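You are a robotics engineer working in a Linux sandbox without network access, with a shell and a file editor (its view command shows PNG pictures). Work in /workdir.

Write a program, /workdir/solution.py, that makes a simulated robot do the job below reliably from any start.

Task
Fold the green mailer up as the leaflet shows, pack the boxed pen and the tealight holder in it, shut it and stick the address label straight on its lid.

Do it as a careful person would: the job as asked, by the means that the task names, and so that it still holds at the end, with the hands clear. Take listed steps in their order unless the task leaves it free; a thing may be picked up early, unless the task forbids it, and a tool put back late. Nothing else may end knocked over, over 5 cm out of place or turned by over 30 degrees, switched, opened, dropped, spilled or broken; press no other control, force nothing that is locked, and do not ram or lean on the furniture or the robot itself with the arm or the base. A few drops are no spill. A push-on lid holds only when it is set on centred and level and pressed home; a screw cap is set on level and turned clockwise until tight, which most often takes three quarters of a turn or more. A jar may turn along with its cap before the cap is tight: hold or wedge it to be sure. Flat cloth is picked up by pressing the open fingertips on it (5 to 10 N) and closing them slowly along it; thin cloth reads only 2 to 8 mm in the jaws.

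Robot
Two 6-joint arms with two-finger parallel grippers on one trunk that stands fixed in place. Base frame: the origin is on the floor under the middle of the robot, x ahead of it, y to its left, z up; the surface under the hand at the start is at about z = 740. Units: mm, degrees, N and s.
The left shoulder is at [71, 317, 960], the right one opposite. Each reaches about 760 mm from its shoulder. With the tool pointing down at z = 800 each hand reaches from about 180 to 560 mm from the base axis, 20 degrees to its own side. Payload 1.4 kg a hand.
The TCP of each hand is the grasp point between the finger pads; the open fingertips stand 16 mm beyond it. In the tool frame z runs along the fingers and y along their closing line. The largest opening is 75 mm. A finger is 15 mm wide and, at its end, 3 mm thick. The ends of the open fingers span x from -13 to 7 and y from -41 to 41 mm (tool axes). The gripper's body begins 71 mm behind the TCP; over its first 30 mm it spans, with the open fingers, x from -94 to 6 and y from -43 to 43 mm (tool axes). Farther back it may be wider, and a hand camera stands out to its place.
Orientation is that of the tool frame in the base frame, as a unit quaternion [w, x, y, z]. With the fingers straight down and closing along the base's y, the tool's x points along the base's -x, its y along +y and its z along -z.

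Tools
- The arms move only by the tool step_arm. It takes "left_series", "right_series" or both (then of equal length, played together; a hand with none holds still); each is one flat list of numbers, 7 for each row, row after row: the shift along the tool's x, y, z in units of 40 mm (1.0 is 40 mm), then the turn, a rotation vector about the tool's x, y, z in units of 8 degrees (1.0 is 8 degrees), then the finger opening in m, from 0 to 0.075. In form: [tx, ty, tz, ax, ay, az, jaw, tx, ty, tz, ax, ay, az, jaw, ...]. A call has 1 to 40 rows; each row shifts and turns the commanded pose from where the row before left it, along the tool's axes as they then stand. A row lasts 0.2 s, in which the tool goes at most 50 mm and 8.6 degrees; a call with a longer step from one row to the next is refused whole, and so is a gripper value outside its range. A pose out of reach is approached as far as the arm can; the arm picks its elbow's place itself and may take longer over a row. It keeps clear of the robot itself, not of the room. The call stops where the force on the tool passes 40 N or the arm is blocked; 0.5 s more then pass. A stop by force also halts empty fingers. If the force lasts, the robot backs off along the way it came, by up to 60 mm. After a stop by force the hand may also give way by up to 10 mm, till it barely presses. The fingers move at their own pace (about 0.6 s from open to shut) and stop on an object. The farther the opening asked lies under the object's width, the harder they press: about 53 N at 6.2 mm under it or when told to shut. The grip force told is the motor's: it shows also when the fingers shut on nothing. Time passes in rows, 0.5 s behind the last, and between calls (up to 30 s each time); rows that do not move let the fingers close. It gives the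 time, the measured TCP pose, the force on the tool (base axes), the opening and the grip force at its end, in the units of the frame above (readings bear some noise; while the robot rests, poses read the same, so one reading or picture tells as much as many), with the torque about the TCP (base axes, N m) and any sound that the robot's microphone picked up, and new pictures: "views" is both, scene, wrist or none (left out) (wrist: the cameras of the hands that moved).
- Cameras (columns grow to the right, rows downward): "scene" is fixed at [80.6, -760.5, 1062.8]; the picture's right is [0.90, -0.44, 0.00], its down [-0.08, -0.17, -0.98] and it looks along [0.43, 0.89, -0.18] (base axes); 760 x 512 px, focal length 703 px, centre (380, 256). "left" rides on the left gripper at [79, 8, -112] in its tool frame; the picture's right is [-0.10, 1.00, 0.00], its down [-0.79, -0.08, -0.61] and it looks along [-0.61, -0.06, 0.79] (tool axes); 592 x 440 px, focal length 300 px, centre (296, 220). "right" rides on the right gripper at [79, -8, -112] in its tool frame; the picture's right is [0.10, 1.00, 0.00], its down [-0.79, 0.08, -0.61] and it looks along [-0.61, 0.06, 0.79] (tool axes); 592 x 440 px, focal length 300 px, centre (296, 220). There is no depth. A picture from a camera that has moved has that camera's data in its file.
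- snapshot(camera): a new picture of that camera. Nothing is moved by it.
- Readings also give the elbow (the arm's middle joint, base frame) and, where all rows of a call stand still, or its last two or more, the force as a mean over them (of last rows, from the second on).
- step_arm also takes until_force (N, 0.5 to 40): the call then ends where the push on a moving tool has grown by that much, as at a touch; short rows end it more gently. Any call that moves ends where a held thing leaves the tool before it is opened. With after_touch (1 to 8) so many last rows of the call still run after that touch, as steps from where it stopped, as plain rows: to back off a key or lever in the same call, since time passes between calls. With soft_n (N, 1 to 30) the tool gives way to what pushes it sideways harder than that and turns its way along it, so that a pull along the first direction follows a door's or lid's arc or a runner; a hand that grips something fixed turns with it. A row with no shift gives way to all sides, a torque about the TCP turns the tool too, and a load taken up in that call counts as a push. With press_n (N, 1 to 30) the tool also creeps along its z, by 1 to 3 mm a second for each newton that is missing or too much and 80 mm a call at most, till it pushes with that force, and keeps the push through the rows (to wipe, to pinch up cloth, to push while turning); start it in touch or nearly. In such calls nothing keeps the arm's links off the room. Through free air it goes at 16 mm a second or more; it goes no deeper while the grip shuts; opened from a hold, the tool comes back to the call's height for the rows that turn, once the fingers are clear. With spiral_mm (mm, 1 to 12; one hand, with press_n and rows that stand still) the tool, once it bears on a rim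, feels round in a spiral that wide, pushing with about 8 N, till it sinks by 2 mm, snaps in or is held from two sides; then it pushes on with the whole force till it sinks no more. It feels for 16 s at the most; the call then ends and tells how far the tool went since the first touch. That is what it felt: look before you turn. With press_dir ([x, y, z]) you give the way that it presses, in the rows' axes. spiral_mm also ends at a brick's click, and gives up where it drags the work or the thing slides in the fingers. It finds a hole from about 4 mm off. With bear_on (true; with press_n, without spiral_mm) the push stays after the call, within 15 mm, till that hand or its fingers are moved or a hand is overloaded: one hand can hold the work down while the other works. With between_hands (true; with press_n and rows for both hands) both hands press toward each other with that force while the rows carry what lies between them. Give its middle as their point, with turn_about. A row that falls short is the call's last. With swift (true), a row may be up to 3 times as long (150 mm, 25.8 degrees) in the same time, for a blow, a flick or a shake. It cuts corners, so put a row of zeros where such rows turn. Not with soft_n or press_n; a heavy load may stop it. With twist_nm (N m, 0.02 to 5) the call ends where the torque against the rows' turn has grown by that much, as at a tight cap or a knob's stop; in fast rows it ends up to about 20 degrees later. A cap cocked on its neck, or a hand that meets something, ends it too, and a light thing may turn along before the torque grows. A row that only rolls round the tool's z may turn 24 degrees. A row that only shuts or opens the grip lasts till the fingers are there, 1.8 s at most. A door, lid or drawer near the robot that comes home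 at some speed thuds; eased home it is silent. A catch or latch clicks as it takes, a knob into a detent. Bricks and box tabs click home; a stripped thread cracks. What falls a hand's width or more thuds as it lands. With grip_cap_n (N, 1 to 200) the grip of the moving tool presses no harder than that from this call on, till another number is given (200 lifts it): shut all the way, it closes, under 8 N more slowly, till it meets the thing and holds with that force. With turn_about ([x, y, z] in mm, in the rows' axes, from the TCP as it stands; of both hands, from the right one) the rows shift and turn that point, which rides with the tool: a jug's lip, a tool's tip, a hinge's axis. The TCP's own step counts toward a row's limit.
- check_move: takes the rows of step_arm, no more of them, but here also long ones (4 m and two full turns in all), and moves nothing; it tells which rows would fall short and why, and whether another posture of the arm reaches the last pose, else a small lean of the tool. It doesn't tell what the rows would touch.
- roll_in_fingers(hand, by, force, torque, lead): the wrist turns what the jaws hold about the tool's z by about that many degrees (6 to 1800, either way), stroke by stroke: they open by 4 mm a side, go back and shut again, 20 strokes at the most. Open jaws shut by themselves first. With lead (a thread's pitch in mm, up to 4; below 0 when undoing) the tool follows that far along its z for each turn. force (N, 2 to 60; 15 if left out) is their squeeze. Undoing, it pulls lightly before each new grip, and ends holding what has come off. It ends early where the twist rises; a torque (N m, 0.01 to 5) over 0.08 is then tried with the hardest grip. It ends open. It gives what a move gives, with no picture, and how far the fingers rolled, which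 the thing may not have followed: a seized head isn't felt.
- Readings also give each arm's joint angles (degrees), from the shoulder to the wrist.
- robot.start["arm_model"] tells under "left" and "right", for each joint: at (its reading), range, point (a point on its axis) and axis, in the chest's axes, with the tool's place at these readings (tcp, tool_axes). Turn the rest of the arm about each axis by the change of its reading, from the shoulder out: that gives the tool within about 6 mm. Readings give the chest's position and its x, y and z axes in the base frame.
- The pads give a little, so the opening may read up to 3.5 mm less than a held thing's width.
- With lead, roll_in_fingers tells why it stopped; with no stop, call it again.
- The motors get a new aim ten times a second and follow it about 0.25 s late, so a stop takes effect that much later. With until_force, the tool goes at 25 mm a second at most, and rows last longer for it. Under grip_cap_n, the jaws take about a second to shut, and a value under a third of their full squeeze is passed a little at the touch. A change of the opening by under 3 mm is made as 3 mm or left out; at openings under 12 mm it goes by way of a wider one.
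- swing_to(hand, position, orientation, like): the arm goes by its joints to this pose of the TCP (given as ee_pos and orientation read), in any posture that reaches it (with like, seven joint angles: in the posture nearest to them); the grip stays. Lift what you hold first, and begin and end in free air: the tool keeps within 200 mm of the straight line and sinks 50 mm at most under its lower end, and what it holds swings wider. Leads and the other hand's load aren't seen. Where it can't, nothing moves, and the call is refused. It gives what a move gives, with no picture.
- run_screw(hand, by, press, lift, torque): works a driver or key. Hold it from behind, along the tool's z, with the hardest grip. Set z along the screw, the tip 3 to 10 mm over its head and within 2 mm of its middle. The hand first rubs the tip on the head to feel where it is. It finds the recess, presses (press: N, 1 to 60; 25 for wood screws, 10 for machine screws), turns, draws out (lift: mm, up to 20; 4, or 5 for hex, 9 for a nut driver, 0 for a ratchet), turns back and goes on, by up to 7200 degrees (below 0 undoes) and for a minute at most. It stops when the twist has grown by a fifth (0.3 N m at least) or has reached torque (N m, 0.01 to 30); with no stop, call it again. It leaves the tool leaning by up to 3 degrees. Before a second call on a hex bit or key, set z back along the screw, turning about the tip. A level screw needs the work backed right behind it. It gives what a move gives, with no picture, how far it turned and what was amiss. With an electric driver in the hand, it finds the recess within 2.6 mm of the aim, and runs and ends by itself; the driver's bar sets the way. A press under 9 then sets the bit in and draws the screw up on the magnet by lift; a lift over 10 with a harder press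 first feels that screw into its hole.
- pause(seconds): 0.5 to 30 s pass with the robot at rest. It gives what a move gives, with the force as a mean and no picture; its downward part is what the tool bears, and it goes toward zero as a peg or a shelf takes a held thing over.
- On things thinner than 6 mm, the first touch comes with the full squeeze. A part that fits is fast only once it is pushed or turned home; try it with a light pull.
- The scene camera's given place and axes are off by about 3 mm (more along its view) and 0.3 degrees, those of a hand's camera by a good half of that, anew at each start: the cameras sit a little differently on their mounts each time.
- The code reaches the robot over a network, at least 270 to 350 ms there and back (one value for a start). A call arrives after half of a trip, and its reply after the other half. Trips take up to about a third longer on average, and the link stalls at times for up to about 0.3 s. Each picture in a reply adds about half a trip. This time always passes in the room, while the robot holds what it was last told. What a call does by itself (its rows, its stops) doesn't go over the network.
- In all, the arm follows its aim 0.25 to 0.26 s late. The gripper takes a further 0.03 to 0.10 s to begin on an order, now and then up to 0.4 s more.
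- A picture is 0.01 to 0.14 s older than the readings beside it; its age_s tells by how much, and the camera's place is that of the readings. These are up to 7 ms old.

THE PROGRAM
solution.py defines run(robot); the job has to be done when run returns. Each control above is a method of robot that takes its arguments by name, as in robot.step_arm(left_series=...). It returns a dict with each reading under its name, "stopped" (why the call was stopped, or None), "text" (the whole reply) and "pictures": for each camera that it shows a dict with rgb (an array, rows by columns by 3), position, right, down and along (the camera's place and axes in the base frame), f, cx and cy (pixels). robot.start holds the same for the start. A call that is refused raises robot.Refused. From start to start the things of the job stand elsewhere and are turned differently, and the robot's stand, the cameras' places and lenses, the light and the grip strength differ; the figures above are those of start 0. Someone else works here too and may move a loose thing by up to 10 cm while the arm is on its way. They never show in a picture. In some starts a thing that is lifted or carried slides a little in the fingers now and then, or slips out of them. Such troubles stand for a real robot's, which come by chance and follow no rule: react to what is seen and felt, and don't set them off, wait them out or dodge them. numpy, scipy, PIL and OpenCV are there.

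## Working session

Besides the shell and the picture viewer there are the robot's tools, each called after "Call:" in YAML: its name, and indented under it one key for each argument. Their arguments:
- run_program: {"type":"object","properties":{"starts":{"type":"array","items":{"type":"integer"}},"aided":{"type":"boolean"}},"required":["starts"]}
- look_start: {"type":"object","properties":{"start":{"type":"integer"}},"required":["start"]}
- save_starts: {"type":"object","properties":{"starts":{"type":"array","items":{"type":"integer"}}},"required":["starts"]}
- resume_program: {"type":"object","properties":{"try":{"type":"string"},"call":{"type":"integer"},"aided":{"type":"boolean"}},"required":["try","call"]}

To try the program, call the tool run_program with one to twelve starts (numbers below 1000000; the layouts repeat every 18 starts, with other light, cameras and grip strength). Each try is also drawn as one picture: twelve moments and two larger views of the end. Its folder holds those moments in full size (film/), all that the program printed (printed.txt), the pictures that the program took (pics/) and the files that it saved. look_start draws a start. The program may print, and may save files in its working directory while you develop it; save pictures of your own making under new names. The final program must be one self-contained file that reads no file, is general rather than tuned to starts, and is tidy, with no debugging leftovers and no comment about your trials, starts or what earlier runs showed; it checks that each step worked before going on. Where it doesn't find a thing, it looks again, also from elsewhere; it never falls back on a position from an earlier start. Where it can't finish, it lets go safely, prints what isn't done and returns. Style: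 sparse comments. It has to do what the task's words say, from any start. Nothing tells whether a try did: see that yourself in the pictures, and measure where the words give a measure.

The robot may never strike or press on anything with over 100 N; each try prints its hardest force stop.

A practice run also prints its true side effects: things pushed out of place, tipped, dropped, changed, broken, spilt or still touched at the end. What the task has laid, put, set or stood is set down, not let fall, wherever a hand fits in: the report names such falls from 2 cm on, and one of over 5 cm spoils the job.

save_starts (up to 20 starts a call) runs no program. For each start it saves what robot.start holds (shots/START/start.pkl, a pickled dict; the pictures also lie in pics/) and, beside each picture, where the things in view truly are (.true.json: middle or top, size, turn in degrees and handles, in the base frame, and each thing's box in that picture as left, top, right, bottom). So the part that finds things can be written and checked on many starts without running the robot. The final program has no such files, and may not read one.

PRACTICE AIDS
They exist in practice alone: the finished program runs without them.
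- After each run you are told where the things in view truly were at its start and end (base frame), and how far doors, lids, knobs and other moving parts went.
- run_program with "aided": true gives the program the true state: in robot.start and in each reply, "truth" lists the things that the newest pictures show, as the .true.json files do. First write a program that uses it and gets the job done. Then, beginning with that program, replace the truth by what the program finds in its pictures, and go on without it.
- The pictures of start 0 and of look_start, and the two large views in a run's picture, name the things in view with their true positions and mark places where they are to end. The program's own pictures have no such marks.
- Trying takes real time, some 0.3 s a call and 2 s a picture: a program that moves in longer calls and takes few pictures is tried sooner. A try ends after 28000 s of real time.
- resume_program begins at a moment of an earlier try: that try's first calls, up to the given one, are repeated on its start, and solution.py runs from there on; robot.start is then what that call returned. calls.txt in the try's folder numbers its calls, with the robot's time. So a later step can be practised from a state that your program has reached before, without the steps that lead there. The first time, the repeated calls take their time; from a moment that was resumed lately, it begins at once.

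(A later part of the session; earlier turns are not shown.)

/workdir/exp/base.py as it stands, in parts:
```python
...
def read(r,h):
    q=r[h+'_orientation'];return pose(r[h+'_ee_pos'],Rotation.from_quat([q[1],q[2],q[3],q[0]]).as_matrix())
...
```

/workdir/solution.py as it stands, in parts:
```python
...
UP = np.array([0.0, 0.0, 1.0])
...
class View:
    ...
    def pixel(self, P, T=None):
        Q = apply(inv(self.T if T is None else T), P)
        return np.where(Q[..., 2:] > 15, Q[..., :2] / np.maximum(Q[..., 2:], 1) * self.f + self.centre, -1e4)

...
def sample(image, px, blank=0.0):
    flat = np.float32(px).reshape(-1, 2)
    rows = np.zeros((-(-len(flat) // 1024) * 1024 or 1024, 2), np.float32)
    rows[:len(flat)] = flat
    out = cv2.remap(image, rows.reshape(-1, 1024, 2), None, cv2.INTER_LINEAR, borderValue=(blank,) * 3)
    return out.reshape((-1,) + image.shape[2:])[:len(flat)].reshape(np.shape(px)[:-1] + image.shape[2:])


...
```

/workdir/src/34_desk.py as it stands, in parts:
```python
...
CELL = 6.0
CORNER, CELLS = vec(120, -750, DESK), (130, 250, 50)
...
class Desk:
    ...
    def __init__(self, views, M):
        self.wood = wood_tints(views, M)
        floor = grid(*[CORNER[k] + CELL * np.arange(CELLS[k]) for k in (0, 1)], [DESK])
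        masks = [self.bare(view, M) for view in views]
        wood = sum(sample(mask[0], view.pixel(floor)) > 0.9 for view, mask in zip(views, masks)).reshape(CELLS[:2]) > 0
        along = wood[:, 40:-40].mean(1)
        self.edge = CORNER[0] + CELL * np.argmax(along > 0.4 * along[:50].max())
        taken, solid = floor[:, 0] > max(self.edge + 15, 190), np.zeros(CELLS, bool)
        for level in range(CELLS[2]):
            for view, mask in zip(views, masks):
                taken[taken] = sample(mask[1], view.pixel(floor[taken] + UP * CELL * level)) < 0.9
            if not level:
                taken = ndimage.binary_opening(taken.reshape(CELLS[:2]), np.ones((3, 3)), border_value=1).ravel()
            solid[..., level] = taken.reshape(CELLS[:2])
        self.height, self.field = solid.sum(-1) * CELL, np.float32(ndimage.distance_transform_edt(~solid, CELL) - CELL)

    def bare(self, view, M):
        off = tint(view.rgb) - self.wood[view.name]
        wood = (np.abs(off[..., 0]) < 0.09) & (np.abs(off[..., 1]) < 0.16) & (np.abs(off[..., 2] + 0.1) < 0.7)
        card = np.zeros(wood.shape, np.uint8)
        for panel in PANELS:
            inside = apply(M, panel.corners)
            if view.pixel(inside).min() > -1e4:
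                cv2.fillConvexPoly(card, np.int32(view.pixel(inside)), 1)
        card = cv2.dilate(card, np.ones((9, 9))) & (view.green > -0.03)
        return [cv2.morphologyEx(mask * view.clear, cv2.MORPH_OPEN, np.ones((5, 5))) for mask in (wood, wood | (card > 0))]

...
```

```bash
cd /workdir && cat exp/e5.py exp/e6.py; cat build.py mont.py; cat tmp/sv.py tmp/map.py tmp/things.py tmp/lab.py tmp/des.py dry.py
```

```text
def slant(az,el,cam):
    z=vec(sind(az)*cosd(el),cosd(az)*cosd(el),-sind(el));x=cam*vec(cosd(az),-sind(az),0)
    return np.c_[x,np.cross(z,x),z]
def lab(rig):
    t=rig.robot.things['address label'];m=rig.robot.things['green mailer'];P=apply(inv(mailer_frame(true_place(rig)-rig.gauge)),t['centre'])
    print('    label',P,wrap(t['yaw']-m['yaw']),t['tilt'],t.get('foot_top_z'),{k:v for k,v in t.items() if k not in('name','centre','size','yaw','tilt','foot_top_z','box')})
def spin_box(rig,goal=(420,-20,-20)):
    cheat(rig);start=rig.track.place.copy();miss=np.subtract(goal,start);a=start[2]+miss[2]/2+90
    spot=rz(-a)@vec(-70,0,0)
    def at(side,s,z): return natural(side,apply(mailer_frame(start+s*miss),spot*SIDE[side]+UP*(70+z)),18,-25) @ pose()
    def lean(side,T): return turn_about(apply(T,TIP),vec(-12*SIDE[side],0,0))@T
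    for side in SIDE: rig.travel(side,lean(side,at(side,0,30)),jaw=0)
    def path(side):
        S=np.linspace(0,1,11);way=[unit(at(side,s+.01,0)[:3,3]-at(side,s,0)[:3,3]) for s in S]
        return rig.line(side,[lean(side,T) for T in [at(side,0,5),at(side,0,1)]+[at(side,s,1) for s in S]+[at(side,1,1),at(side,1,1),at(side,1,40)]],push=[(0,0,0),(0,0,-6)]+[w*2.5-UP*6 for w in way]+[-UP*4,(0,0,0),(0,0,0)],speed=10)
    together(rig,{side:path(side) for side in SIDE},views='both');cheat(rig);say(rig,'spun');print(rig.track.place);rig.park('left')
def pick_label(rig,az=75,el=45,cam=1):
    t=rig.robot.things['address label'];M=pose(vec(*t['centre'])+np.r_[rig.gauge[:2],0],rz(t['yaw']));R=slant(az,el,cam);w=Hand(rig,'right',M)
    way=vec(sind(az),cosd(az),0);p=vec(-18,-34,2);at=lambda d,z:w.put(p+d*way+z*UP,R)
    w.travel(at(-30,45),jaw=34);step(w,[at(-25,0)],'beside');rig.settle('right');step(w,[at(0,0)],'in',speed=5)
    jaws(rig,0,'right')
    step(w,[at(2,12),at(8,35),at(10,90)],'up90',speed=5,views='both');lab(rig)
    t=rig.robot.things['address label'];c=apply(inv(rig.tool('right')),vec(*t['centre'])+np.r_[rig.gauge[:2],0])-TIP
    rig.az=az-(atan2d(-c[0],c[2])*-1+(az-atan2d(18,34)));print('centre in tool',c,'az',rig.az)
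def in_hand(rig):
    snap(rig,'right');t=rig.robot.things['address label'];T=rig.tool('right');c=apply(inv(T),vec(*t['centre'])+np.r_[rig.gauge[:2],0])-TIP
    az=90-atan2d(np.tan(np.radians(atan2d(T[1,2],T[0,2])-t['yaw']))*cosd(t['tilt']),1);rig.az=az
    rig.p=-vec(c[2]*sind(az)+c[0]*cosd(az),c[2]*cosd(az)-c[0]*sind(az),0);print('az',az,'pinch',rig.p)
def lay_at(rig,eps,z,d=0):
    w=Hand(rig,'right',rig.track.M@pose((19,0,69.5)));way=vec(sind(rig.az),cosd(rig.az),0);L=(vec(32,43,0)-rig.p)@way
    return w,w.put(rig.p+z*UP+(d+L-np.sqrt(L*L-min(z,L*sind(eps+7))**2))*way,slant(rig.az,eps,1))
def lay(rig):
    in_hand(rig);cheat(rig);w,T=lay_at(rig,32,80)
    rig.travel('left',natural('left',apply(rig.track.M,(30,60,170)),15,-65),jaw=0)
    w.travel(T,pace=.6);rig.settle('right');snap(rig,'left');lab(rig)
    for Z in ((60,50,45),(38,32,26,20),(14,8)): step(w,[lay_at(rig,32,z,.5)[1] for z in Z],'z=%d'%Z[-1],speed=5,views='scene');lab(rig)
def pin(rig):
    cheat(rig);at=lambda u,v,z:natural('left',apply(rig.track.M,(19+u,v,69.5+z)),18,-65);h=Hand(rig,'left')
    h.travel(at(15,28,35));step(h,[at(15,28,4)],'over',views='both');step(h,[at(15,28,1),at(15,28,1)],'pinned',push=[(0,0,-3),(0,0,-6)]);lab(rig)
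    step(h,[at(15,28,1),at(15,28,12),at(8,0,12),at(8,0,3),at(8,0,1),at(8,0,1)],'pinned2',push=[(0,0,0)]*4+[(0,0,-3),(0,0,-6)],views='both');lab(rig)
def free(rig):
    w,T=lay_at(rig,32,8);up=T[:3,1]*np.sign(T[2,1])
    step(w,[shifted(T,up*5)]*3,'open',jaw=14,views='both');lab(rig)
    for d in (-8,-16,-28,-45): step(w,[shifted(lay_at(rig,32,7,d)[1],up*5)],'d=%d'%d,speed=4,views='both');snap(rig,'left');lab(rig)
    rise(rig,'right',50);rig.park('right');rise(rig,'left',60);snap(rig,'scene','left');lab(rig)
STEPS+=[('spin_box',spin_box),('pick_label',pick_label),('lay',lay),('pin',pin),('free',free)]
OVERVIEW = ((330, 120, -5, -70), (430, 90, -15, 0), (380, 330, -5, 85), (330, 420, -5, 30), (380, 330, -5, -85))
def survey(rig):
    log=[];views=rig.views
    def keep():
        log.append({k:v for k,v in rig.reply.items()});return views()
    rig.views=keep
    find_blank(rig);n=len(log)
    for side in SIDE:
        for x,y,pitch,spin in OVERVIEW:
            rig.travel(side,natural(side,vec(x,y*SIDE[side],965),-pitch,spin),views='wrist');v=rig.views()[0];rig.track.fit(v)
        rig.travel(side,PARK[side],views='both' if side=='right' else 'wrist');[rig.track.fit(v) for v in rig.views()]
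    del rig.views
    pickle.dump(dict(log=log,n=n,track=rig.track.__dict__,things=rig.robot.things),open('survey.pkl','wb'))
    print('est-true',rig.track.place-true_place(rig))
_f=Tracker.fit
def quiet(self,view,*a,**k):
    ok=_fit(self,view,*a,**k);print('%s%.0f/%.0f'%(view.name[0],view.share*100,view.surprise),end=' ');return ok
Tracker.fit=quiet
def run(robot): stages(robot,[('survey',survey)])
import sys,glob
parts=sorted(glob.glob('/workdir/src/*.py'))+sys.argv[1:]
open('/workdir/solution.py','w').write('\n\n'.join(open(p).read().rstrip('\n')+'\n' for p in parts))
import py_compile;py_compile.compile('/workdir/solution.py',cfile='/tmp/x.pyc',doraise=True)
import sys,numpy as np,cv2
from PIL import Image
# usage: mont.py out cols scale files...
out,cols,sc=sys.argv[1],int(sys.argv[2]),float(sys.argv[3])
ims=[]
for f in sys.argv[4:]:
    im=np.array(Image.open(f).convert('RGB'))
    if len(sys.argv)>5: im=cv2.resize(im,(int(592*sc),int(440*sc)) if im.shape[1]<700 else (int(592*sc),int(592*sc*im.shape[0]/im.shape[1])),interpolation=cv2.INTER_AREA if sc<1 else cv2.INTER_CUBIC)
    else: im=cv2.resize(im,None,fx=sc,fy=sc,interpolation=cv2.INTER_CUBIC)
    im=(255*(im/255.)**0.75).astype(np.uint8)
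    cv2.putText(im,f.split('/')[-1][:-4],(4,14),0,.5,(255,255,0),1)
    ims.append(im)
H=max(i.shape[0] for i in ims);W=max(i.shape[1] for i in ims)
rows=(len(ims)+cols-1)//cols
A=np.zeros((rows*H,cols*W,3),np.uint8)
for k,i in enumerate(ims): A[k//cols*H:k//cols*H+i.shape[0],k%cols*W:k%cols*W+i.shape[1]]=i
Image.fromarray(A).save(out)
import sys,pickle;sys.path.insert(0,'/workdir')
from solution import *
STARTS=(0,1,2,5,8,11,13,15,17)
def load(s,run='074'):
    d=pickle.load(open('/workdir/runs/%s_start%d/survey.pkl'%(run,s),'rb'))
    class R: start=d['log'][0]
    rig=Rig(R);rig.track.__dict__.update(d['track']);views=[]
    for r in d['log']: rig.reply=r;views+=rig.views()
    m=d['things']['green mailer'];rig.gauge=np.r_[rig.track.place[:2]-m['centre'][:2],0]
    return rig,views,d['things']
exec(open('/workdir/tmp/sv.py').read())
import time
tiles=[]
for s in STARTS:
    rig,views,th=load(s);t=time.time();D=Desk(views,rig.track.M);print(s,'%.1fs'%(time.time()-t),D.edge,{k:list(v.round(2)) for k,v in D.wood.items()} if s<2 else '')
    im=cv2.applyColorMap(np.uint8(np.sqrt(D.height/300)*255),cv2.COLORMAP_JET);im[D.height==0]=230;im=np.ascontiguousarray(cv2.resize(im[::-1,::-1],None,fx=2,fy=2,interpolation=cv2.INTER_NEAREST))
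    px=lambda p:(int((747-p[1])/3),int((897-p[0])/3))
    for name,(a,b) in (('label feeder',(60,59)),('order board',(85,100)),('boxed pen',(67,20))):
        q=th[name];C=apply(pose(q['centre']+rig.gauge,rz(q['yaw'])),[(a,b,0),(-a,b,0),(-a,-b,0),(a,-b,0)]);cv2.polylines(im,[np.int32([px(p) for p in C])],True,(0,0,0),1)
    for p in PANELS: cv2.polylines(im,[np.int32([px(c) for c in apply(rig.track.M,p.corners)])],True,(0,120,0),1)
    cv2.line(im,px((D.edge,700)),px((D.edge,-700)),(255,0,255),1);cv2.putText(im,str(s),(5,20),0,.7,(255,255,255),2);tiles.append(im)
    pickle.dump((D.__dict__,rig.track.__dict__,th),open('/workdir/tmp/desk%d.pkl'%s,'wb'))
cv2.imwrite('/tmp/m.png',np.vstack([np.hstack(tiles[i:i+3]) for i in range(0,9,3)]))
exec(open('/workdir/tmp/sv.py').read())
import time
for s in STARTS:
    rig,views,th=load(s);W=wood_tints(views,rig.track.M);o=[];t0=time.time()
    for thing,foot in ((PEN,9),(TEALIGHT,9),(LABEL,75)):
        p,sc=thing.locate(views,W,(450,0),620,foot);t=th[thing.name];e=p-vec(*t['centre'][:2],t['yaw'])-rig.gauge;e[2]=(e[2]+90)%180-90
        # best false match: hide the thing
        for v in views: v.keep=v.clear.copy();v.hide([np.array([[*(t['centre']+rig.gauge),70]]*2)])
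        _,s2=thing.locate(views,W,(450,0),620,foot)
        for v in views: v.clear=v.keep
        o.append('%s %s %.2f/%.2f'%(thing.name[:5],e,sc,s2))
    print(s,*o,'%.0fs'%(time.time()-t0))
exec(open('/workdir/tmp/des.py').read())
import json,glob
def truth(s):
    o={}
    for f in sorted(glob.glob('/workdir/shots/%d/pics/*.true.json'%s)):
        d=json.load(open(f))
        for t in (d if isinstance(d,list) else d['things']): o[t['name']]=t
    return o
def G(az,el,cam):
    z=vec(sind(az)*cosd(el),cosd(az)*cosd(el),-sind(el));x=cam*vec(cosd(az),-sind(az),0)
    return np.c_[x,np.cross(z,x),z]
def boxd(T,half,B): return (np.linalg.norm(np.maximum(np.abs(apply(inv(T),B[:,:3]))-half,0),axis=1)-B[:,3]).min()
if __name__=='__main__':
  for s in range(18):
    t=truth(s);l=t['address label'];M=pose(l['centre'],rz(l['yaw']));f=t.get('label feeder')
    print(s,l['centre'][:2],l['yaw'],apply(inv(M),f['centre']).round() if f else '',end=' | ')
    for el in (15,30,45,60):
        best=[]
        for az in range(-90,91,15):
            for cam in (1,-1):
                R=G(az,el,cam);T=M@tip_at((-22*sind(az),-43+10,0),R);q,m=solve_arm('right',T);m=min(m,solve_arm('right',T@pose((0,0,-30)))[1])
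                B=np.vstack(arm_parts('right',q,T,20)[:-1])
                if m>8 and boxd(pose((PLINTH[0]+PLINTH[1])/2),(PLINTH[1]-PLINTH[0])/2,B)>15 and boxd(M@pose((0,45,-38)),vec(60,60,37),B)>2 and (B[:,2]-B[:,3]).min()>750: best.append('%d%s'%(az,'+' if cam>0 else '-'))
        print('e%d:'%el,','.join(best),end='  ')
    print()
import sys;sys.path.insert(0,'/workdir')
from solution import *
import solution as S
class R0: pass
rig=R0();rig.track=Tracker()
BOX={'front':89,'back':89,**{s+' '+n:a for s in SIDE for n,a in (('front ear',89),('back ear',89),('outer',90),('top',85),('inner',95))}}
NAMES=('f+','f-','body','wrist','boom','cam','motor','link','link2','fore','upper')
def H(side,place): return Hand(rig,side,mailer_frame(place))
def check(tag,place,folds,hands,lim=8,base=BOX):
    F=panel_frames(mailer_frame(place),[{**base,**folds}.get(n,0) for n in FOLDS]);o=[];P={}
    for side,(T,jaw) in hands.items():
        q,m=solve_arm(side,T);P[side]=arm_parts(side,q,T,jaw);o.append('%s ik%.0f'%(side[0].upper(),m)+('(j%d)'%(1+np.minimum(q-LIMITS[:,0],LIMITS[:,1]-q).argmin()) if m<15 else ''))
        for name,p in zip(NAMES,P[side]):
            d=card_distance(F,p).min(1);o+=['%s:%s=%.0f'%(name,ABBR(PANELS[k].name),d[k]) for k in np.argsort(d)[:2] if d[k]<lim]
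            z=(p[:,2]-p[:,3]).min()-DESK
            if z<20 and name[0]!='f': o.append('%s:z=%.0f'%(name,z))
    if len(P)==2:
        d=[((cdist(a[:,:3],b[:,:3])-a[:,3:]-b[:,3]).min(),NAMES[i],NAMES[k]) for i,a in enumerate(P['left']) for k,b in enumerate(P['right'])]
        o.append('arms %.0f %s-%s'%min(d))
    print(tag,*o)
"""dry.py [state-file-substring | x,y,yaw:stage] : runs solution.py's stages on a perfect, blind robot (reach check)."""
import sys,pickle,glob,os,numpy as np
sys.path.insert(0,'/workdir');os.makedirs('/tmp/dry',exist_ok=True);os.chdir('/tmp/dry')
import solution as S
from solution import *
class Fake:
    Refused=RuntimeError
    def __init__(s,T,jaw,t):
        s.T=T;s.jaw=jaw;s.t=t;s.start=s.reply();s.low=99;s.rows=0
    def reply(s):
        r=dict(t=round(s.t,1),stopped=None,text='',pictures={})
        for h in SIDE:
            q=Rotation.from_matrix(s.T[h][:3,:3]).as_quat()
            r.update({h+'_ee_pos':list(s.T[h][:3,3].round(1)),h+'_orientation':[q[3],*q[:3]],h+'_finger_gap':s.jaw[h],h+'_wrist_force':[0,0,0],h+'_grasp_force':0})
        return r
    def step_arm(s,**k):
        for h in SIDE:
            A=np.reshape(k.get(h+'_series',[]),(-1,7))
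            for r in A:
                if np.linalg.norm(r[:3])*40>50 or np.linalg.norm(r[3:6])*8>8.6: print('ROW TOO LONG',r)
                s.T[h]=s.T[h]@pose(r[:3]*40,rot(r[3:6]*8));s.jaw[h]=r[6]*1000;s.low=min(s.low,solve_arm(h,s.T[h])[1])
            s.t+=.2*len(A)
        s.t+=1;return s.reply()
    def snapshot(s,**k): return s.reply()
    def pause(s,**k): return s.reply()
def go(steps,place=None,first=None,angles={},quiet=False,state=None):
    f=Fake({h:PARK[h].copy() for h in SIDE},{h:75. for h in SIDE},0.);spy=S.SPY=S.Spy(f);spy.ang={n:150 for n in FOLDS};rig=S.RIG=Rig(spy);rig.dry=True;rig.rest=75;rig.gauge=0;spy.things={'boxed pen':dict(centre=[456,402,758],yaw=-58),'tealight holder':dict(centre=[389,339,759],yaw=-60),'address label':dict(centre=[360,-433,815],yaw=-111)}
    if place is not None: rig.track.x[PLACE]=place
    for k,v in angles.items(): rig.track.expect(k,v,2)
    names=[n for n,_ in steps];out=[]
    for n,fn in steps[names.index(first):]:
        f.low=99;t=f.t
        try: fn(rig);out.append('%s %.0f (%.0fs)'%(n,f.low,f.t-t))
        except Failed as e:
            import traceback;tb=[x for x in traceback.extract_tb(sys.exc_info()[2]) if x.name not in('go','line','steps','move','route','way','travel')]
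            out.append('%s FAILED %s @%s:%d'%(n,e,tb[-1].name,tb[-1].lineno));break
    print(place,'; '.join(out))
for n in ('say','est','clear','tell','cheat','rep','where'): setattr(S,n,lambda *a,**k:None)
S.look=lambda rig,*a,**k:[]
if __name__=='__main__':
    for p in sys.argv[2:]: go(S.STEPS,eval(p),sys.argv[1],getattr(S,'DRY_ANGLES',{}))
```

```bash
cd /workdir && ls runs | tail -40 | tr '\n' ' '; ls runs/073_start3 runs/070_start3; cat runs/070_start3/printed.txt | head -40; cat runs/042_start3/printed.txt | head -60
```

```text
043_start3 044_start3 045_start3 046_start3 047_start3 048_start3 049_start3 050_start3 051_start3 052_start3 053_start3 054_start3 055_start3 056_start3 057_start3 058_start3 059_start3 060_start3 061_start3 062_start3 063_start3 064_start3 065_start3 066_start3 067_start3 068_start3 069_start3 070_start3 071_start3 072_start3 073_start3 074_start0 074_start1 074_start11 074_start13 074_start15 074_start17 074_start2 074_start5 074_start8 runs/070_start3:
calls.txt
film
film.png
pics
printed.txt
solution.py

runs/073_start3:
calls.txt
film
film.png
pics
printed.txt
solution.py
resume 402.1_[3 off 0.2
168 in err -1,-2,1 F 1,2,0 gap 30 dM 0,0,0 Rfe=89 front=89 Ro=89 Li=100 Lt=78 Rt=81 Lo=89 Ri=98 Lbe=89 Lfe=89 Rbe=89 back=89
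169 shut err -1,-2,0 F 1,0,0 gap 2 dM 0,-1,0 
170 moved err -2,-2,-1 F -1,-3,0 gap 2 dM 15,-5,-8 
172 behind err -1,0,-1 F -3,8,-1 gap 0 dM 0,-1,0 
173 w=60 err 0,0,-2 F -3,6,-2 gap 47 dM -5,-2,1 Lw=56
174 w=135 err 1,-1,1 F -1,-4,0 gap 40 dM 0,-2,0 Lw=138
175 shut err -1,1,1 F -2,3,1 gap 7 dM -4,-2,1 Lw=172
== hem_left done: call 175 t 427
176 open err 0,-1,0 F -1,-3,0 gap 29 dM 1,-2,1 
178 behind err 0,-1,-1 F 0,1,-3 gap 0 dM 0,0,0 
179 w=60 err 1,-1,-2 F 2,6,1 gap 47 dM -3,0,-1 Rw=58
180 w=135 err 0,-2,0 F 3,-3,0 gap 40 dM -1,-1,0 Rw=143
181 shut err 1,-1,-1 F 1,3,0 gap 7 dM -3,-1,0 Rw=172
182 open err 0,-1,-1 F -2,-7,0 gap 26 dM 1,-1,1 Rw=92
== hem_right done: call 182 t 444
183 L=48 err 0,0,-1 F 0,2,4 gap 6 dM 4,-4,3 back=91 lid=48
== lower done: call 183 t 448
185 over err 0,-1,0 F -2,2,1 gap 75 dM 0,0,0 
186 t=45 err 1,-5,-13 F -2,2,6 gap 75 dM 0,0,0 lid=54 tuck=40
186    L err -1,-5,-8 F 0,-3,4 gap 7 dM 0,0,0 
187 t=90 err 5,-2,-13 F -1,-6,1 gap 75 dM 0,-1,1 tuck=84
187    L err 2,-9,-9 F -2,6,4 gap 7 dM 0,-1,1 
188 t=118 err 8,6,-3 F 3,-10,-2 gap 52 dM 1,-3,3 lid=53 tuck=115
188    L err 3,-10,-8 F 0,6,7 gap 7 dM 1,-3,3 
189 t=120 err 6,1,1 F -1,2,2 gap 41 dM 0,-2,3 
189    L err 1,-4,-5 F 0,-4,8 gap 7 dM 0,-2,3 
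== bend done: call 189 t 461
190 open err 0,0,1 F 2,-1,1 gap 28 dM 2,6,0 Lw=103 tuck=112
191 L=60 err 2,-2,-4 F -2,2,4 gap 41 dM 0,0,0 lid=64 tuck=109
192 L=70 err 2,-3,-4 F 0,0,7 gap 41 dM 0,0,0 lid=74
193 off err 1,0,1 F -2,2,-1 gap 63 dM 2,1,0 lid=72 tuck=102
== tuck done: call 193 t 472
195 down err 5,-5,-9 F -2,2,11 gap 0 dM -2,-2,1 lid=91 tuck=88
196 home err 5,-6,-1 F 3,-4,25 gap 0 dM -2,-2,1 
197 off err 1,0,0 F 0,-2,-1 gap 0 dM -2,-1,1 
200 end dM -2,-1,1 
{'right front ear': 89.5, 'front': 89.3, 'right outer': 89.7, 'left inner': 100.7, 'left top': 78.6, 'right top': 81.4, 'left outer': 89.7, 'right inner': 97.9, 'left back ear': 89.5, 'left front ear': 89.5, 'right back ear': 89.5, 'left wing': 103.2, 'back': 90.8, 'lid': 91.5, 'right wing': 92.2, 'tuck': 88.1}
== shut done: call 200 t 489
resume 160.8_[2 off 0.3
56 a=60 e=20 err 5,9,-1 F 1,2,2 gap 2 dM -13,12,-14 Rfe=19 front=54 Lbe=-13 Rbe=-6 back=70
57 a=92 e=-3 err 3,6,-1 F -1,-1,4 gap 2 dM -28,17,-25 Rfe=-1 front=87
58 a=130 e=-12 err 2,6,-2 F -1,0,7 gap 2 dM -31,19,-34 Rfe=-7 front=127
== front done: call 58 t 170
60 on err -7,-6,-8 F 0,-3,9 gap 0 dM 0,0,-1 front=129
61 let go err -8,-6,-13 F -1,-2,6 gap 0 dM 0,-1,-1 Rfe=0 front=134
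62 a=145 err -8,-13,-7 F -5,-8,16 gap 0 dM 0,-1,-1 Rfe=-4 front=139 Lfe=-4
63 a=160 err -7,-18,2 F -6,-8,25 gap 0 dM 0,-1,-1 Rfe=-14 front=144 Lfe=-13
64 a=170 err -7,-23,5 F -5,-5,29 gap 0 dM 0,-1,-1 Rfe=-24 front=148 Lfe=-24
65 a=176 err -7,-24,8 F -8,-7,34 gap 0 dM 0,-1,-1 Rfe=-32 front=151 Lfe=-32
67 off err 0,-1,0 F 1,2,0 gap 0 dM 17,-3,-4 Rfe=-21 front=88 Lfe=-21 back=68
== flatten done: call 67 t 188
69 in err 1,0,-1 F 0,-2,2 gap 46 dM 0,0,0 
70 shut err -1,-1,0 F 1,2,0 gap 2 dM -2,2,0 tilt 1 Rbe=0 back=82
71 upright err 1,-1,-2 F 0,0,9 gap 2 dM -1,2,0 tilt 2 Ro=2 back=84
== hold done: call 71 t 196
73 behind err -1,0,1 F -1,-1,0 gap 0 dM 0,0,0 tilt 2 
74 e=45 err 4,-1,-1 F -2,8,-3 gap 0 dM -2,-1,1 tilt 2 Lbe=43
75 e=90 err 8,-3,1 F -1,2,0 gap 0 dM -3,-1,1 tilt 2 Lbe=93
76 e=135 err 6,9,10 F -3,-3,2 gap 0 dM -1,0,0 tilt 2 Lbe=139
77 off err -1,-1,0 F 2,-4,-2 gap 0 dM -1,1,0 tilt 2 Lbe=71
79 behind err 0,0,1 F 0,3,0 gap 0 dM 0,0,0 tilt 2 
80 e=45 err 0,2,2 F 0,-2,2 gap 0 dM 2,1,-1 tilt 2 Lfe=31
81 e=90 err 5,-5,1 F -2,-3,2 gap 0 dM 0,0,0 tilt 2 Lfe=91
82 e=135 err 10,-17,-3 F -3,3,-4 gap 0 dM -2,-1,1 tilt 2 front=80 Lfe=153
83 off err 0,1,1 F -1,6,-3 gap 0 dM -2,-1,0 tilt 2 Lfe=78
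== ears done: call 84 t 222
86 lifted err 1,1,0 F -1,-6,2 gap 2 dM -1,0,0 tilt 6 Rfe=-20 Rt=2 back=68
88 under err -1,-1,0 F -2,1,-1 gap 8 dM -1,0,0 tilt 6 
89 down err 2,0,-2 F 0,1,9 gap 2 dM -1,0,0 tilt 2 Li=3 Lt=3 Lo=4 back=81
== under done: call 89 t 233
90 k=2 err 0,0,0 F 1,-3,-1 gap 20 dM 0,-1,0 tilt 2 Li=9 Lt=10 Lo=23
91 k=4 err 1,0,2 F -2,-3,-3 gap 40 dM 0,0,0 tilt 2 Li=7 Lt=8 Lo=58 Lbe=82 Lfe=81
92 k=5 err 3,-2,2 F 0,3,-3 gap 52 dM 0,0,0 tilt 2 Lt=7 Lo=80 Lbe=87 Lfe=87
93 k=6 err 0,-3,-2 F -6,-7,1 gap 60 dM 0,0,0 tilt 2 Li=13 Lt=28 Lo=90 Lbe=92 Lfe=91
94 upright err 1,0,-2 F 3,3,8 gap 2 dM 0,-1,0 tilt 2 Lt=30 Lbe=90 Lfe=90 back=89
95 k=7 err 4,-5,-2 F -4,-6,3 gap 56 dM 0,-1,1 tilt 2 Li=28 Lt=56 Lfe=92
97 k=8 err 5,-5,-2 F -5,-6,4 gap 56 dM -1,-1,1 tilt 2 Li=32 Lt=72
98 k=9 err 4,-5,-1 F -2,0,5 gap 50 dM -1,-1,1 tilt 1 front=82 Li=45 Lt=77 Lfe=94
99 k=10 err 3,-4,0 F -1,-2,4 gap 39 dM -1,-1,1 Li=62 Lt=79
101 k=11 err 1,-2,1 F 0,1,2 gap 24 dM -1,-1,1 Ro=0 Li=82
102 k=12 err 2,-1,6 F -1,-3,2 gap 8 dM 0,-1,0 Li=110 Lt=69
104 off err 1,-1,1 F 0,0,-2 gap 30 dM -1,0,0 Li=60 Lt=44 Lo=50 Lbe=86
== roll done: call 105 t 254
```

View /workdir/start0/pics/000_scene.png

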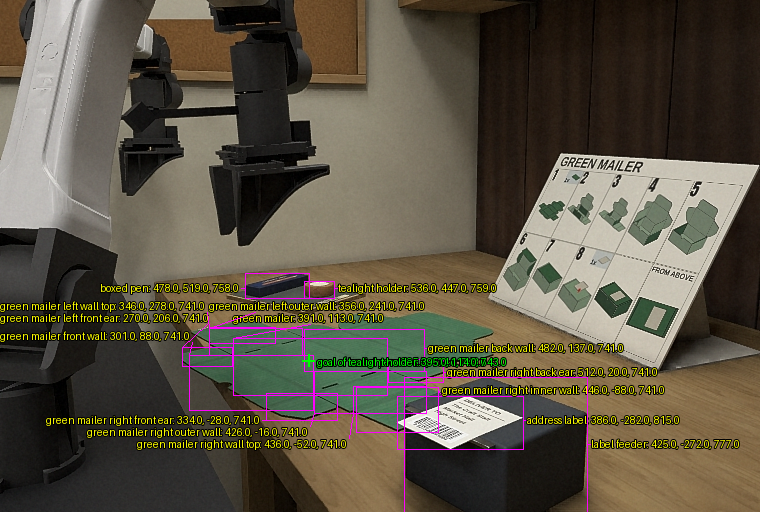

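View /workdir/runs/042_start3/film.png

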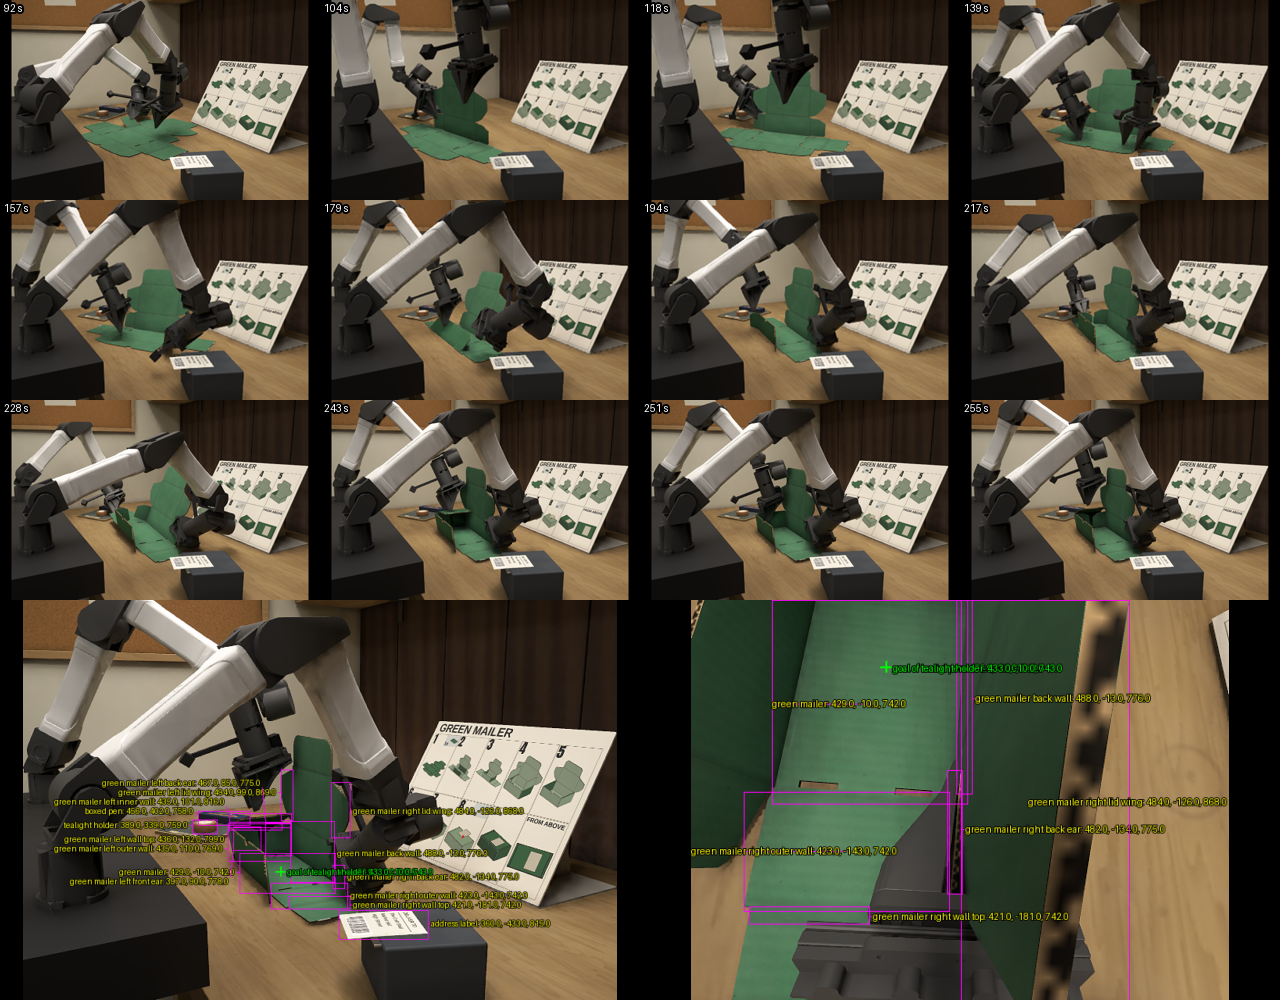

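```bash
cd /workdir && cat runs/039_start3/printed.txt | head -50; cat runs/041_start3/printed.txt | head -30; cat runs/049_start3/printed.txt | head -50; cat runs/053_start3/printed.txt; cat runs/060_start3/printed.txt | head -30
```

```text
gauge [ 7.1 -1.3  0. ]
== find done: call 15 t 60
    est-true [ 0.3  0.2 -0.3] 
19 pushed aim [-148.   86.    0.] got [-146.5   82.4    0.4] F [-2.5  2.2 -0.7] gap 50.3 dM [-0.3 -0.2  0.3] 
20 top aim [-128.9   86.    41.6] got [-136.5   82.2   33.2] F [-4.5 -1.   1. ] gap 50.3 dM [-0.3 -0.2  0.3] Lbe=37
    est-true [ 0.5  0.4 -0.3] 
21 off aim [-164.5   85.6   29.9] got [-164.9   86.    28.7] F [ 3.1  5.3 -1.1] gap 50.0 dM [-0.5 -0.4  0.3] Lbe=14
== lift done: call 21 t 78
24 under aim [-143.   105.     6.5] got [-143.   104.9    7.2] F [-1.7 -3.5  1.3] gap 30.0 dM [-0.5 -0.4  0.3] Lbe=14
25 lifted aim [-120.7  105.    22.1] got [-120.8  104.5   22.4] F [-1.6  1.8  0.3] gap 30.0 dM [-0.5 -0.4  0.3] Lbe=37
26 shut aim [-120.2  105.    22.6] got [-120.2  105.    23.7] F [ 0.4 -2.7  1.4] gap 1.9 dM [-1.5 -0.4  0.3] Lbe=40
== take_back done: call 28 t 95
29 a=15 e=37 aim [-121.1   98.2   32.7] got [-121.7   91.1   30.6] F [ 0.5  7.3 -0.4] gap 1.9 dM [-6.5 -1.4  1.3] Lbe=37 back=11
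30 a=35 e=33 aim [-122.4   86.1   42.8] got [-124.    76.9   40.4] F [-0.2  4.6  1.2] gap 1.9 dM [-7.5 -1.4  2.3] Lbe=33 back=31
31 a=60 e=28 aim [-124.1   68.5   48.9] got [-125.6   59.7   46.9] F [0.4 5.6 0.7] gap 1.9 dM [-8.5 -2.4  1.3] Lbe=27 back=56
32 a=80 e=10 aim [-132.1   51.3   47.6] got [-132.1   48.6   45.4] F [1.3 1.7 5. ] gap 1.9 dM [-7.5 -0.4  2.3] Lbe=10 back=79
33 a=92 e=-3 aim [-138.6   33.9   47.3] got [-139.4   34.6   45.4] F [2.  2.3 1.6] gap 1.9 dM [-11.5   2.6   5.3] back=91
34 a=105 e=-25 aim [-143.1   15.4   49.4] got [-142.3   16.1   46.9] F [0.3 2.6 1.9] gap 1.9 dM [-22.5   3.6   9.3] Lbe=-21 back=105
35 a=125 e=-38 aim [-138.4    0.2   50.7] got [-137.7    0.1   47.1] F [-0.2  4.4  4.5] gap 1.9 dM [-24.5   1.6  10.3] Lbe=-34 back=125
36 a=140 e=-42 aim [-134.   -10.2   48.1] got [-134.5  -11.8   44.3] F [-0.3  5.2  4.1] gap 1.9 dM [-25.5   0.6  11.3] Lbe=-39 back=140
37 a=150 e=-46 aim [-131.1  -16.8   45. ] got [-131.4  -19.5   41.7] F [-2.5  2.8 10. ] gap 2.2 dM [-27.5  -3.4  12.3] Lbe=-41 back=146
39 a=125 e=-38 aim [-121.    49.4   50.7] got [-119.7   46.6   47.6] F [ 0.4 -1.9  3.3] gap 1.9 dM [-12.9  -6.3  -5. ] Lbe=-33 back=124
40 a=105 e=-25 aim [-115.2   79.1   49.4] got [-117.7   65.4   46.1] F [-0.2 -1.5  6.6] gap 1.9 dM [-17.9  -5.3 -11. ] Lbe=-16 back=101
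41 a=90 e=-3 aim [-95.1 122.3  47.3] got [-97.4 111.5  43.9] F [-0.3  0.7  2.9] gap 1.9 dM [61.1 -8.3  4. ] tilt 2 z 745.0 Lbe=-13 back=87
42 off dM [ 7.1 -8.3 10. ] Lbe=-13 back=76
== back done: call 42 t 120
resume 95.4_[46 off 0.2
29 a=30 e=35 aim [-118.5   81.7   40.8] got [-121.    72.5   38.5] F [-0.6  5.2  2. ] gap 1.9 dM [-11.5  -6.4   3.3] Lbe=35 back=26
30 a=60 e=28 aim [-113.2   49.3   48.9] got [-115.7   42.4   46.9] F [-0.7  4.6  0.5] gap 1.9 dM [-12.5 -17.4   5.3] tilt 1 z 744.0 Lbe=29 back=57
31 a=80 e=10 aim [-110.9   33.9   47.6] got [-113.3   30.7   45.6] F [0.  1.7 7.5] gap 1.9 dM [-15.5 -21.4   2.3] tilt 1 z 744.0 Lbe=15 back=79
32 a=92 e=-3 aim [-108.5   27.7   47.3] got [-110.8   26.9   44.9] F [-1.   0.6  5.1] gap 1.9 dM [-17.5 -23.4   1.3] Lbe=5 back=91
33 a=105 e=-25 aim [-103.1   25.7   49.4] got [-103.7   21.    46. ] F [-0.8 -0.5  3.2] gap 1.9 dM [-22.5 -32.4   3.3] Lbe=-18 back=103
34 a=125 e=-38 aim [-94.6  11.3  50.7] got [-94.7   4.6  46.6] F [-5.  -2.1 10.2] gap 1.9 dM [-22.5 -40.4   5.3] Lbe=-32 back=124
35 a=140 e=-41 aim [-91.3   0.3  47.8] got [-91.4  -6.1  43.8] F [-4.4 -0.2 11.5] gap 2.2 dM [-20.5 -42.4   6.3] Lbe=-37 back=139
36 a=150 e=-44 aim [-89.   -6.6  44.3] got [-89.9 -10.7  40.6] F [-5.   0.3 14.1] gap 2.2 dM [-19.5 -44.4   6.3] Lbe=-38 back=145
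37 a=125 e=-34 aim [-122.3   47.8   49.6] got [-122.5   44.6   46.4] F [-0.5 -3.1  0.5] gap 1.9 dM [-17.9  -4.3  -7. ] Lbe=-27 back=123
38 a=105 e=-20 aim [-126.    58.1   48.7] got [-127.8   54.3   45.4] F [-0.5 -1.3  2.8] gap 1.9 dM [-14.9  -2.3  -5. ] tilt 2 z 744.0 Lbe=-15 Lw=5 back=103
39 a=92 e=-3 aim [-128.    59.1   47.3] got [-131.2   55.2   43.5] F [-1.9 -0.5  2.8] gap 1.9 dM [18.1 -1.3 11. ] tilt 3 z 747.0 Lo=3 Lbe=-13 Lfe=2 Lw=7 back=90
40 a=79 e=0 aim [-128.    67.8   46.5] got [-129.7   66.6   44.3] F [-0.2 -4.1  2.6] gap 1.9 dM [33.1 -1.3 17. ] Lbe=-16 Lw=4 back=78
41 a=79 e=0 aim [-120.   127.6   46.5] got [-120.9  125.2   45.2] F [-0.5 -5.7  1.3] gap 1.9 dM [69.1 13.7  9. ] tilt 1 z 743.0 Lbe=-15 Lw=4 back=77
42 off dM [29.1 -8.3 17. ] Lbe=-13 back=73
== back done: call 42 t 123
    est-true [ 2.4 -0.1 -0.5] 
46 pushed aim [148. -86.   0.] got [146.2 -86.9  -0.2] F [ 6.2 -0.9  2.3] gap 50.0 dM [-2.4  0.1  0.5] Lbe=-13 Rbe=-6 back=73
47 top aim [128.9 -86.   41.6] got [136.9 -86.9  33.5] F [ 3.8  0.3 -0.6] gap 50.0 dM [-2.4  0.1  0.5] Rfe=38 Lbe=-13 Rbe=-6 back=73
    est-true [ 2.6 -0.7 -0.5] 
48 off aim [164.7 -85.6  29.9] got [164.9 -86.   29.6] F [-4.2 -9.7  0.4] gap 49.6 dM [-2.6  0.7  0.5] Rfe=14 Lbe=-13 Rbe=-6 back=73
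51 under aim [ 143.  -105.     6.5] got [ 143.4 -104.     7.1] F [ 2.9  1.8 -1.6] gap 29.6 dM [-2.6  0.7  0.5] Rfe=14 Lbe=-13 Rbe=-6 back=73
52 lifted aim [ 120.7 -105.    22.1] got [ 120.1 -104.    21.7] F [ 1.9 -0.4 -1.4] gap 29.6 dM [-2.6  0.7  0.5] Rfe=36 Lbe=-13 Rbe=-6 back=73
53 shut aim [ 120.2 -105.    22.6] got [ 119.4 -104.7   24.6] F [-2.9 -1.   0.4] gap 1.9 dM [-1.6  0.7  0.5] Rfe=39 Lbe=-13 Rbe=-6 back=73
== take_front done: call 55 t 161
56 a=30 e=26 aim [ 108.  -107.3   36.9] got [112.7 -97.8  39.3] F [-2.4 -2.5  3.3] gap 1.9 dM [ 2.4  6.7 -4.5] tilt 2 z 744.0 Rfe=25 front=22 Lbe=-13 Rbe=-6 back=71
57 a=60 e=20 aim [  87.  -110.7   46.8] got [  91.4 -101.6   45.6] F [-1.4 -1.   2.2] gap 2.2 dM [-10.6  11.7 -11.5] Rfe=19 front=54 Lbe=-13 Rbe=-6 back=69
58 a=80 e=8 aim [  74.5 -116.2   47.4] got [  78.3 -108.6   46.8] F [1.6 3.5 1.5] gap 1.9 dM [-22.6  16.7 -15.5] Rfe=6 front=75 Lbe=-13 Rbe=-6 back=69
59 a=92 e=-3 aim [  67.4 -120.2   47.3] got [  71.2 -113.3   46.6] F [3.  3.  1.8] gap 1.9 dM [-25.6  18.7 -18.5] Rfe=-3 front=87 Lbe=-13 Rbe=-6 back=69
60 a=105 e=-10 aim [  61.  -120.9   47.2] got [  65.  -114.7   45.4] F [1.8 1.8 3.9] gap 1.9 dM [-28.6  18.7 -21.5] tilt 1 z 743.0 Rfe=-10 front=101 Lbe=-13 Rbe=-6 back=69
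resume 247.0_[4 off 0.3
99 k=11.6 err 2,-4,6 F -2,-4,7 gap 17 dM -1,-1,1 Rfe=-20 front=82 Li=93 Lt=77 Lo=89 Lbe=89 Lfe=89 back=90
100 squeeze err 1,-2,8 F -2,-4,3 gap 9 dM 0,0,0 Li=109 Lt=70
101 F=24 err 0,-4,4 F -1,-3,28 gap 9 dM 0,0,0 Li=104 Lt=75
   ! 102 heard: click, click
102 F=29 err -3,-7,-2 F -2,-2,30 gap 9 dM 0,0,0 front=86 Li=100 Lt=80
103 ease err 1,-2,5 F 1,1,12 gap 8 dM 0,0,0 
== latch done: call 103 t 257
== swap done: call 104 t 260
106 behind err 0,0,0 F 1,1,0 gap 0 dM 0,0,0 Rbe=-3
107 e=90 err -6,-2,0 F 0,4,-2 gap 0 dM 0,0,-1 Rbe=96
108 e=135 err -5,10,9 F 2,-5,2 gap 0 dM 0,0,0 Rbe=146
109 off err 1,1,-2 F 0,-1,-2 gap 0 dM 0,0,0 Rbe=75
111 behind err 0,-1,-1 F 0,1,2 gap 0 dM 0,0,0 
112 e=90 err -6,0,2 F 3,-1,2 gap 0 dM 1,0,0 Rfe=96 front=87
113 e=130 err -8,-13,-2 F 2,0,1 gap 0 dM 1,0,0 Rfe=152
114 off err 1,1,-1 F 0,2,-3 gap 0 dM 1,0,0 Rfe=78
== ears2 done: call 114 t 281
116 lifted err -3,-4,-2 F 0,-3,0 gap 8 dM -6,2,0 tilt 5 
117 under err 2,0,-3 F 2,2,0 gap 8 dM -6,2,0 tilt 5 
118 down err -4,-4,0 F -4,-8,12 gap 8 dM -4,4,0 Ro=6 Rt=3 Ri=3
== under2 done: call 118 t 290
119 k=2 err 4,5,-4 F 2,6,-2 gap 20 dM 0,0,0 Ro=21 Rt=15 Ri=13 back=87
120 k=4 err -1,4,0 F 3,5,-1 gap 40 dM 0,-1,-1 Rfe=85 Ro=55 Rt=18 Ri=11
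121 k=6 err 0,-1,-6 F 3,0,1 gap 60 dM 0,-1,-1 Rfe=90 Ro=90 Rt=30 Ri=15 Rbe=90
122 k=8 err -1,-2,-8 F 0,4,2 gap 56 dM 0,-1,-1 Rt=91 Ri=12
123 k=10 err 0,0,-3 F -1,3,3 gap 40 dM 0,-1,-1 Rt=99 Ri=40
== roll2 done: call 123 t 300
124 k=11.6 err -2,0,7 F 3,0,9 gap 22 dM 0,-1,-1 Rt=96 Ri=65
125 squeeze err -5,1,8 F 3,-3,6 gap 23 dM 0,-1,-1 
126 F=24 err -2,-4,1 F 2,-2,28 gap 23 dM 0,-1,-1 Rt=95 Ri=67
127 F=29 err -1,-5,0 F 3,-3,33 gap 22 dM 0,-1,-1 
128 F=33 err -1,-5,0 F 3,-4,36 gap 22 dM 0,-1,-1 
129 ease err -4,0,7 F 7,-5,17 gap 19 dM 0,-1,-1 Rt=83 Ri=82
== latch2 done: call 129 t 311
resume 300.2_[4 off 0.3
   ! 124 stopped in row 9 (right hand): the held thing left the tool;
125 closing err -3,3,7 F 2,-2,1 gap 12 dM 3,2,0 Rfe=90 front=87 Ro=90 Li=99 Lt=80 Rt=69 Lo=90 Ri=110 Lbe=89 Lfe=89 Rbe=90 back=86
   ! 126 heard: click, click
126 lean 7 err -3,0,-9 F 0,1,12 gap 12 dM 3,1,0 Rt=81 Ri=98
127 ease err 3,0,-15 F -2,3,0 gap 8 dM 2,0,0 
== latch2 done: call 127 t 309
== let_go done: call 131 t 321
137 down err 0,3,5 F -1,-1,1 gap 68 dM 0,0,0 front=88 back=88
138 shut err 0,1,2 F -1,1,1 gap 39 dM 0,0,0 
139 up err -3,4,12 F 0,-1,-2 gap 39 dM 0,0,0 
ERROR Failed('the left arm does not reach there') pen:1192 travel:826 travel:791 way:782 route:745
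resume 321.4_[2 off 0.2
135 down err 0,1,2 F -1,-1,1 gap 68 dM 0,0,0 Rfe=89 front=88 Ro=89 Li=99 Lt=79 Rt=81 Lo=89 Ri=98 Lbe=89 Lfe=89 Rbe=89 back=88
137 up err 1,0,1 F -2,6,-1 gap 39 dM 0,0,0 
    boxed pen [ 0.5  9.  38. ] 3.0 13
143 set err -2,-1,0 F -3,-3,6 gap 39 dM 0,0,0 
144 open err -1,3,3 F -1,-2,1 gap 50 dM -1,0,0 
    boxed pen [ 0.4 12.  12. ] 3.0 0
145 up err -1,2,2 F -1,-1,-2 gap 50 dM -1,0,0 
147 before err 1,0,2 F -1,0,1 gap 0 dM -1,0,0 
148 pushed err -1,2,2 F 0,1,-1 gap 0 dM -1,0,0 
    boxed pen [ 2.3 33.2 12. ] -3.0 0
== pen done: call 148 t 359
152 down err 0,0,1 F 0,-1,2 gap 75 dM 0,0,0 
154 up err 0,1,2 F 1,-1,-3 gap 55 dM 0,0,0 
    tealight holder [ -1.1 -17.1  42. ] 0.0 1
158 set err -2,-2,-1 F -2,-1,4 gap 55 dM 0,0,0 
160 open err -1,1,2 F -1,-1,-1 gap 68 dM 0,-1,0 
    tealight holder [ -4.  -19.2  13. ] 0.0 0
    boxed pen [ 1.3 33.1 12. ] -3.0 0
== tealight done: call 160 t 389
162 wall err 0,3,3 F 0,1,3 gap 35 dM 0,0,0 
163 shut err 0,2,1 F -1,-1,12 gap 9 dM 0,1,0 
164 carried dM 0,0,0 
[387.1   1.7 -89. ]
== nearer done: call 166 t 402
170 shut err -1,0,0 F 0,1,2 gap 2 dM -1,-1,0 
171 bent err 3,-1,1 F -4,-2,-1 gap 2 dM -1,-2,1 Lw=110
172 back err 0,0,1 F 0,-1,0 gap 2 dM -1,-1,1 Lw=55
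173 bent err -1,-3,0 F 6,-3,-1 gap 2 dM -3,5,-2 Lw=58 Rw=108
174 back err -1,-1,-1 F 2,-4,-1 gap 2 dM -1,4,-2 Rw=53
```

```bash
cd /workdir && mkdir -p old && cp -r src old/src9 && cp solution.py old/sol9.py
python3 - <<'EOF'
import re
p='/workdir/src/34_desk.py';s=open(p).read()
old=s[s.index("        taken, solid = floor"):s.index("    def bare")]
new='''        taken, solid = floor[:, 0] > max(self.edge + 15, 190), np.zeros(CELLS, bool)
        for level in range(CELLS[2]):
            for view, mask in zip(views, masks):
                P = floor[taken] + UP * CELL * level
                ray = view.T[:3, 3] - P
                steep = ray[:, 2] > (0.2 if level else 0.5) * np.linalg.norm(ray, axis=1)
                taken[taken] = ~steep | (sample(mask[1], view.pixel(P)) < 0.9)
            if not level:
                taken = ndimage.binary_opening(taken.reshape(CELLS[:2]), np.ones((3, 3)), border_value=1).ravel()
            solid[..., level] = taken.reshape(CELLS[:2])
        self.height, self.field = solid.sum(-1) * CELL, np.float32(ndimage.distance_transform_edt(~solid, CELL) - CELL)

'''
open(p,'w').write(s.replace(old,new))
EOF
python3 build.py && rm -f /tmp/m.png && python3 tmp/map.py
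```

```text
0 1.0s 276.0 {'scene': [np.float32(0.16), np.float32(0.35), np.float32(4.85)], 'right': [np.float32(0.18), np.float32(0.35), np.float32(4.92)], 'left': [np.float32(0.21), np.float32(0.38), np.float32(4.93)]}
1 0.9s 156.0 {'scene': [np.float32(0.2), np.float32(0.3), np.float32(4.79)], 'right': [np.float32(0.17), np.float32(0.3), np.float32(4.83)], 'left': [np.float32(0.18), np.float32(0.32), np.float32(4.76)]}
2 0.8s 324.0 
5 0.9s 186.0 
8 1.0s 156.0 
11 1.0s 186.0 
13 0.9s 180.0 
15 1.0s 180.0 
17 0.7s 324.0 
```

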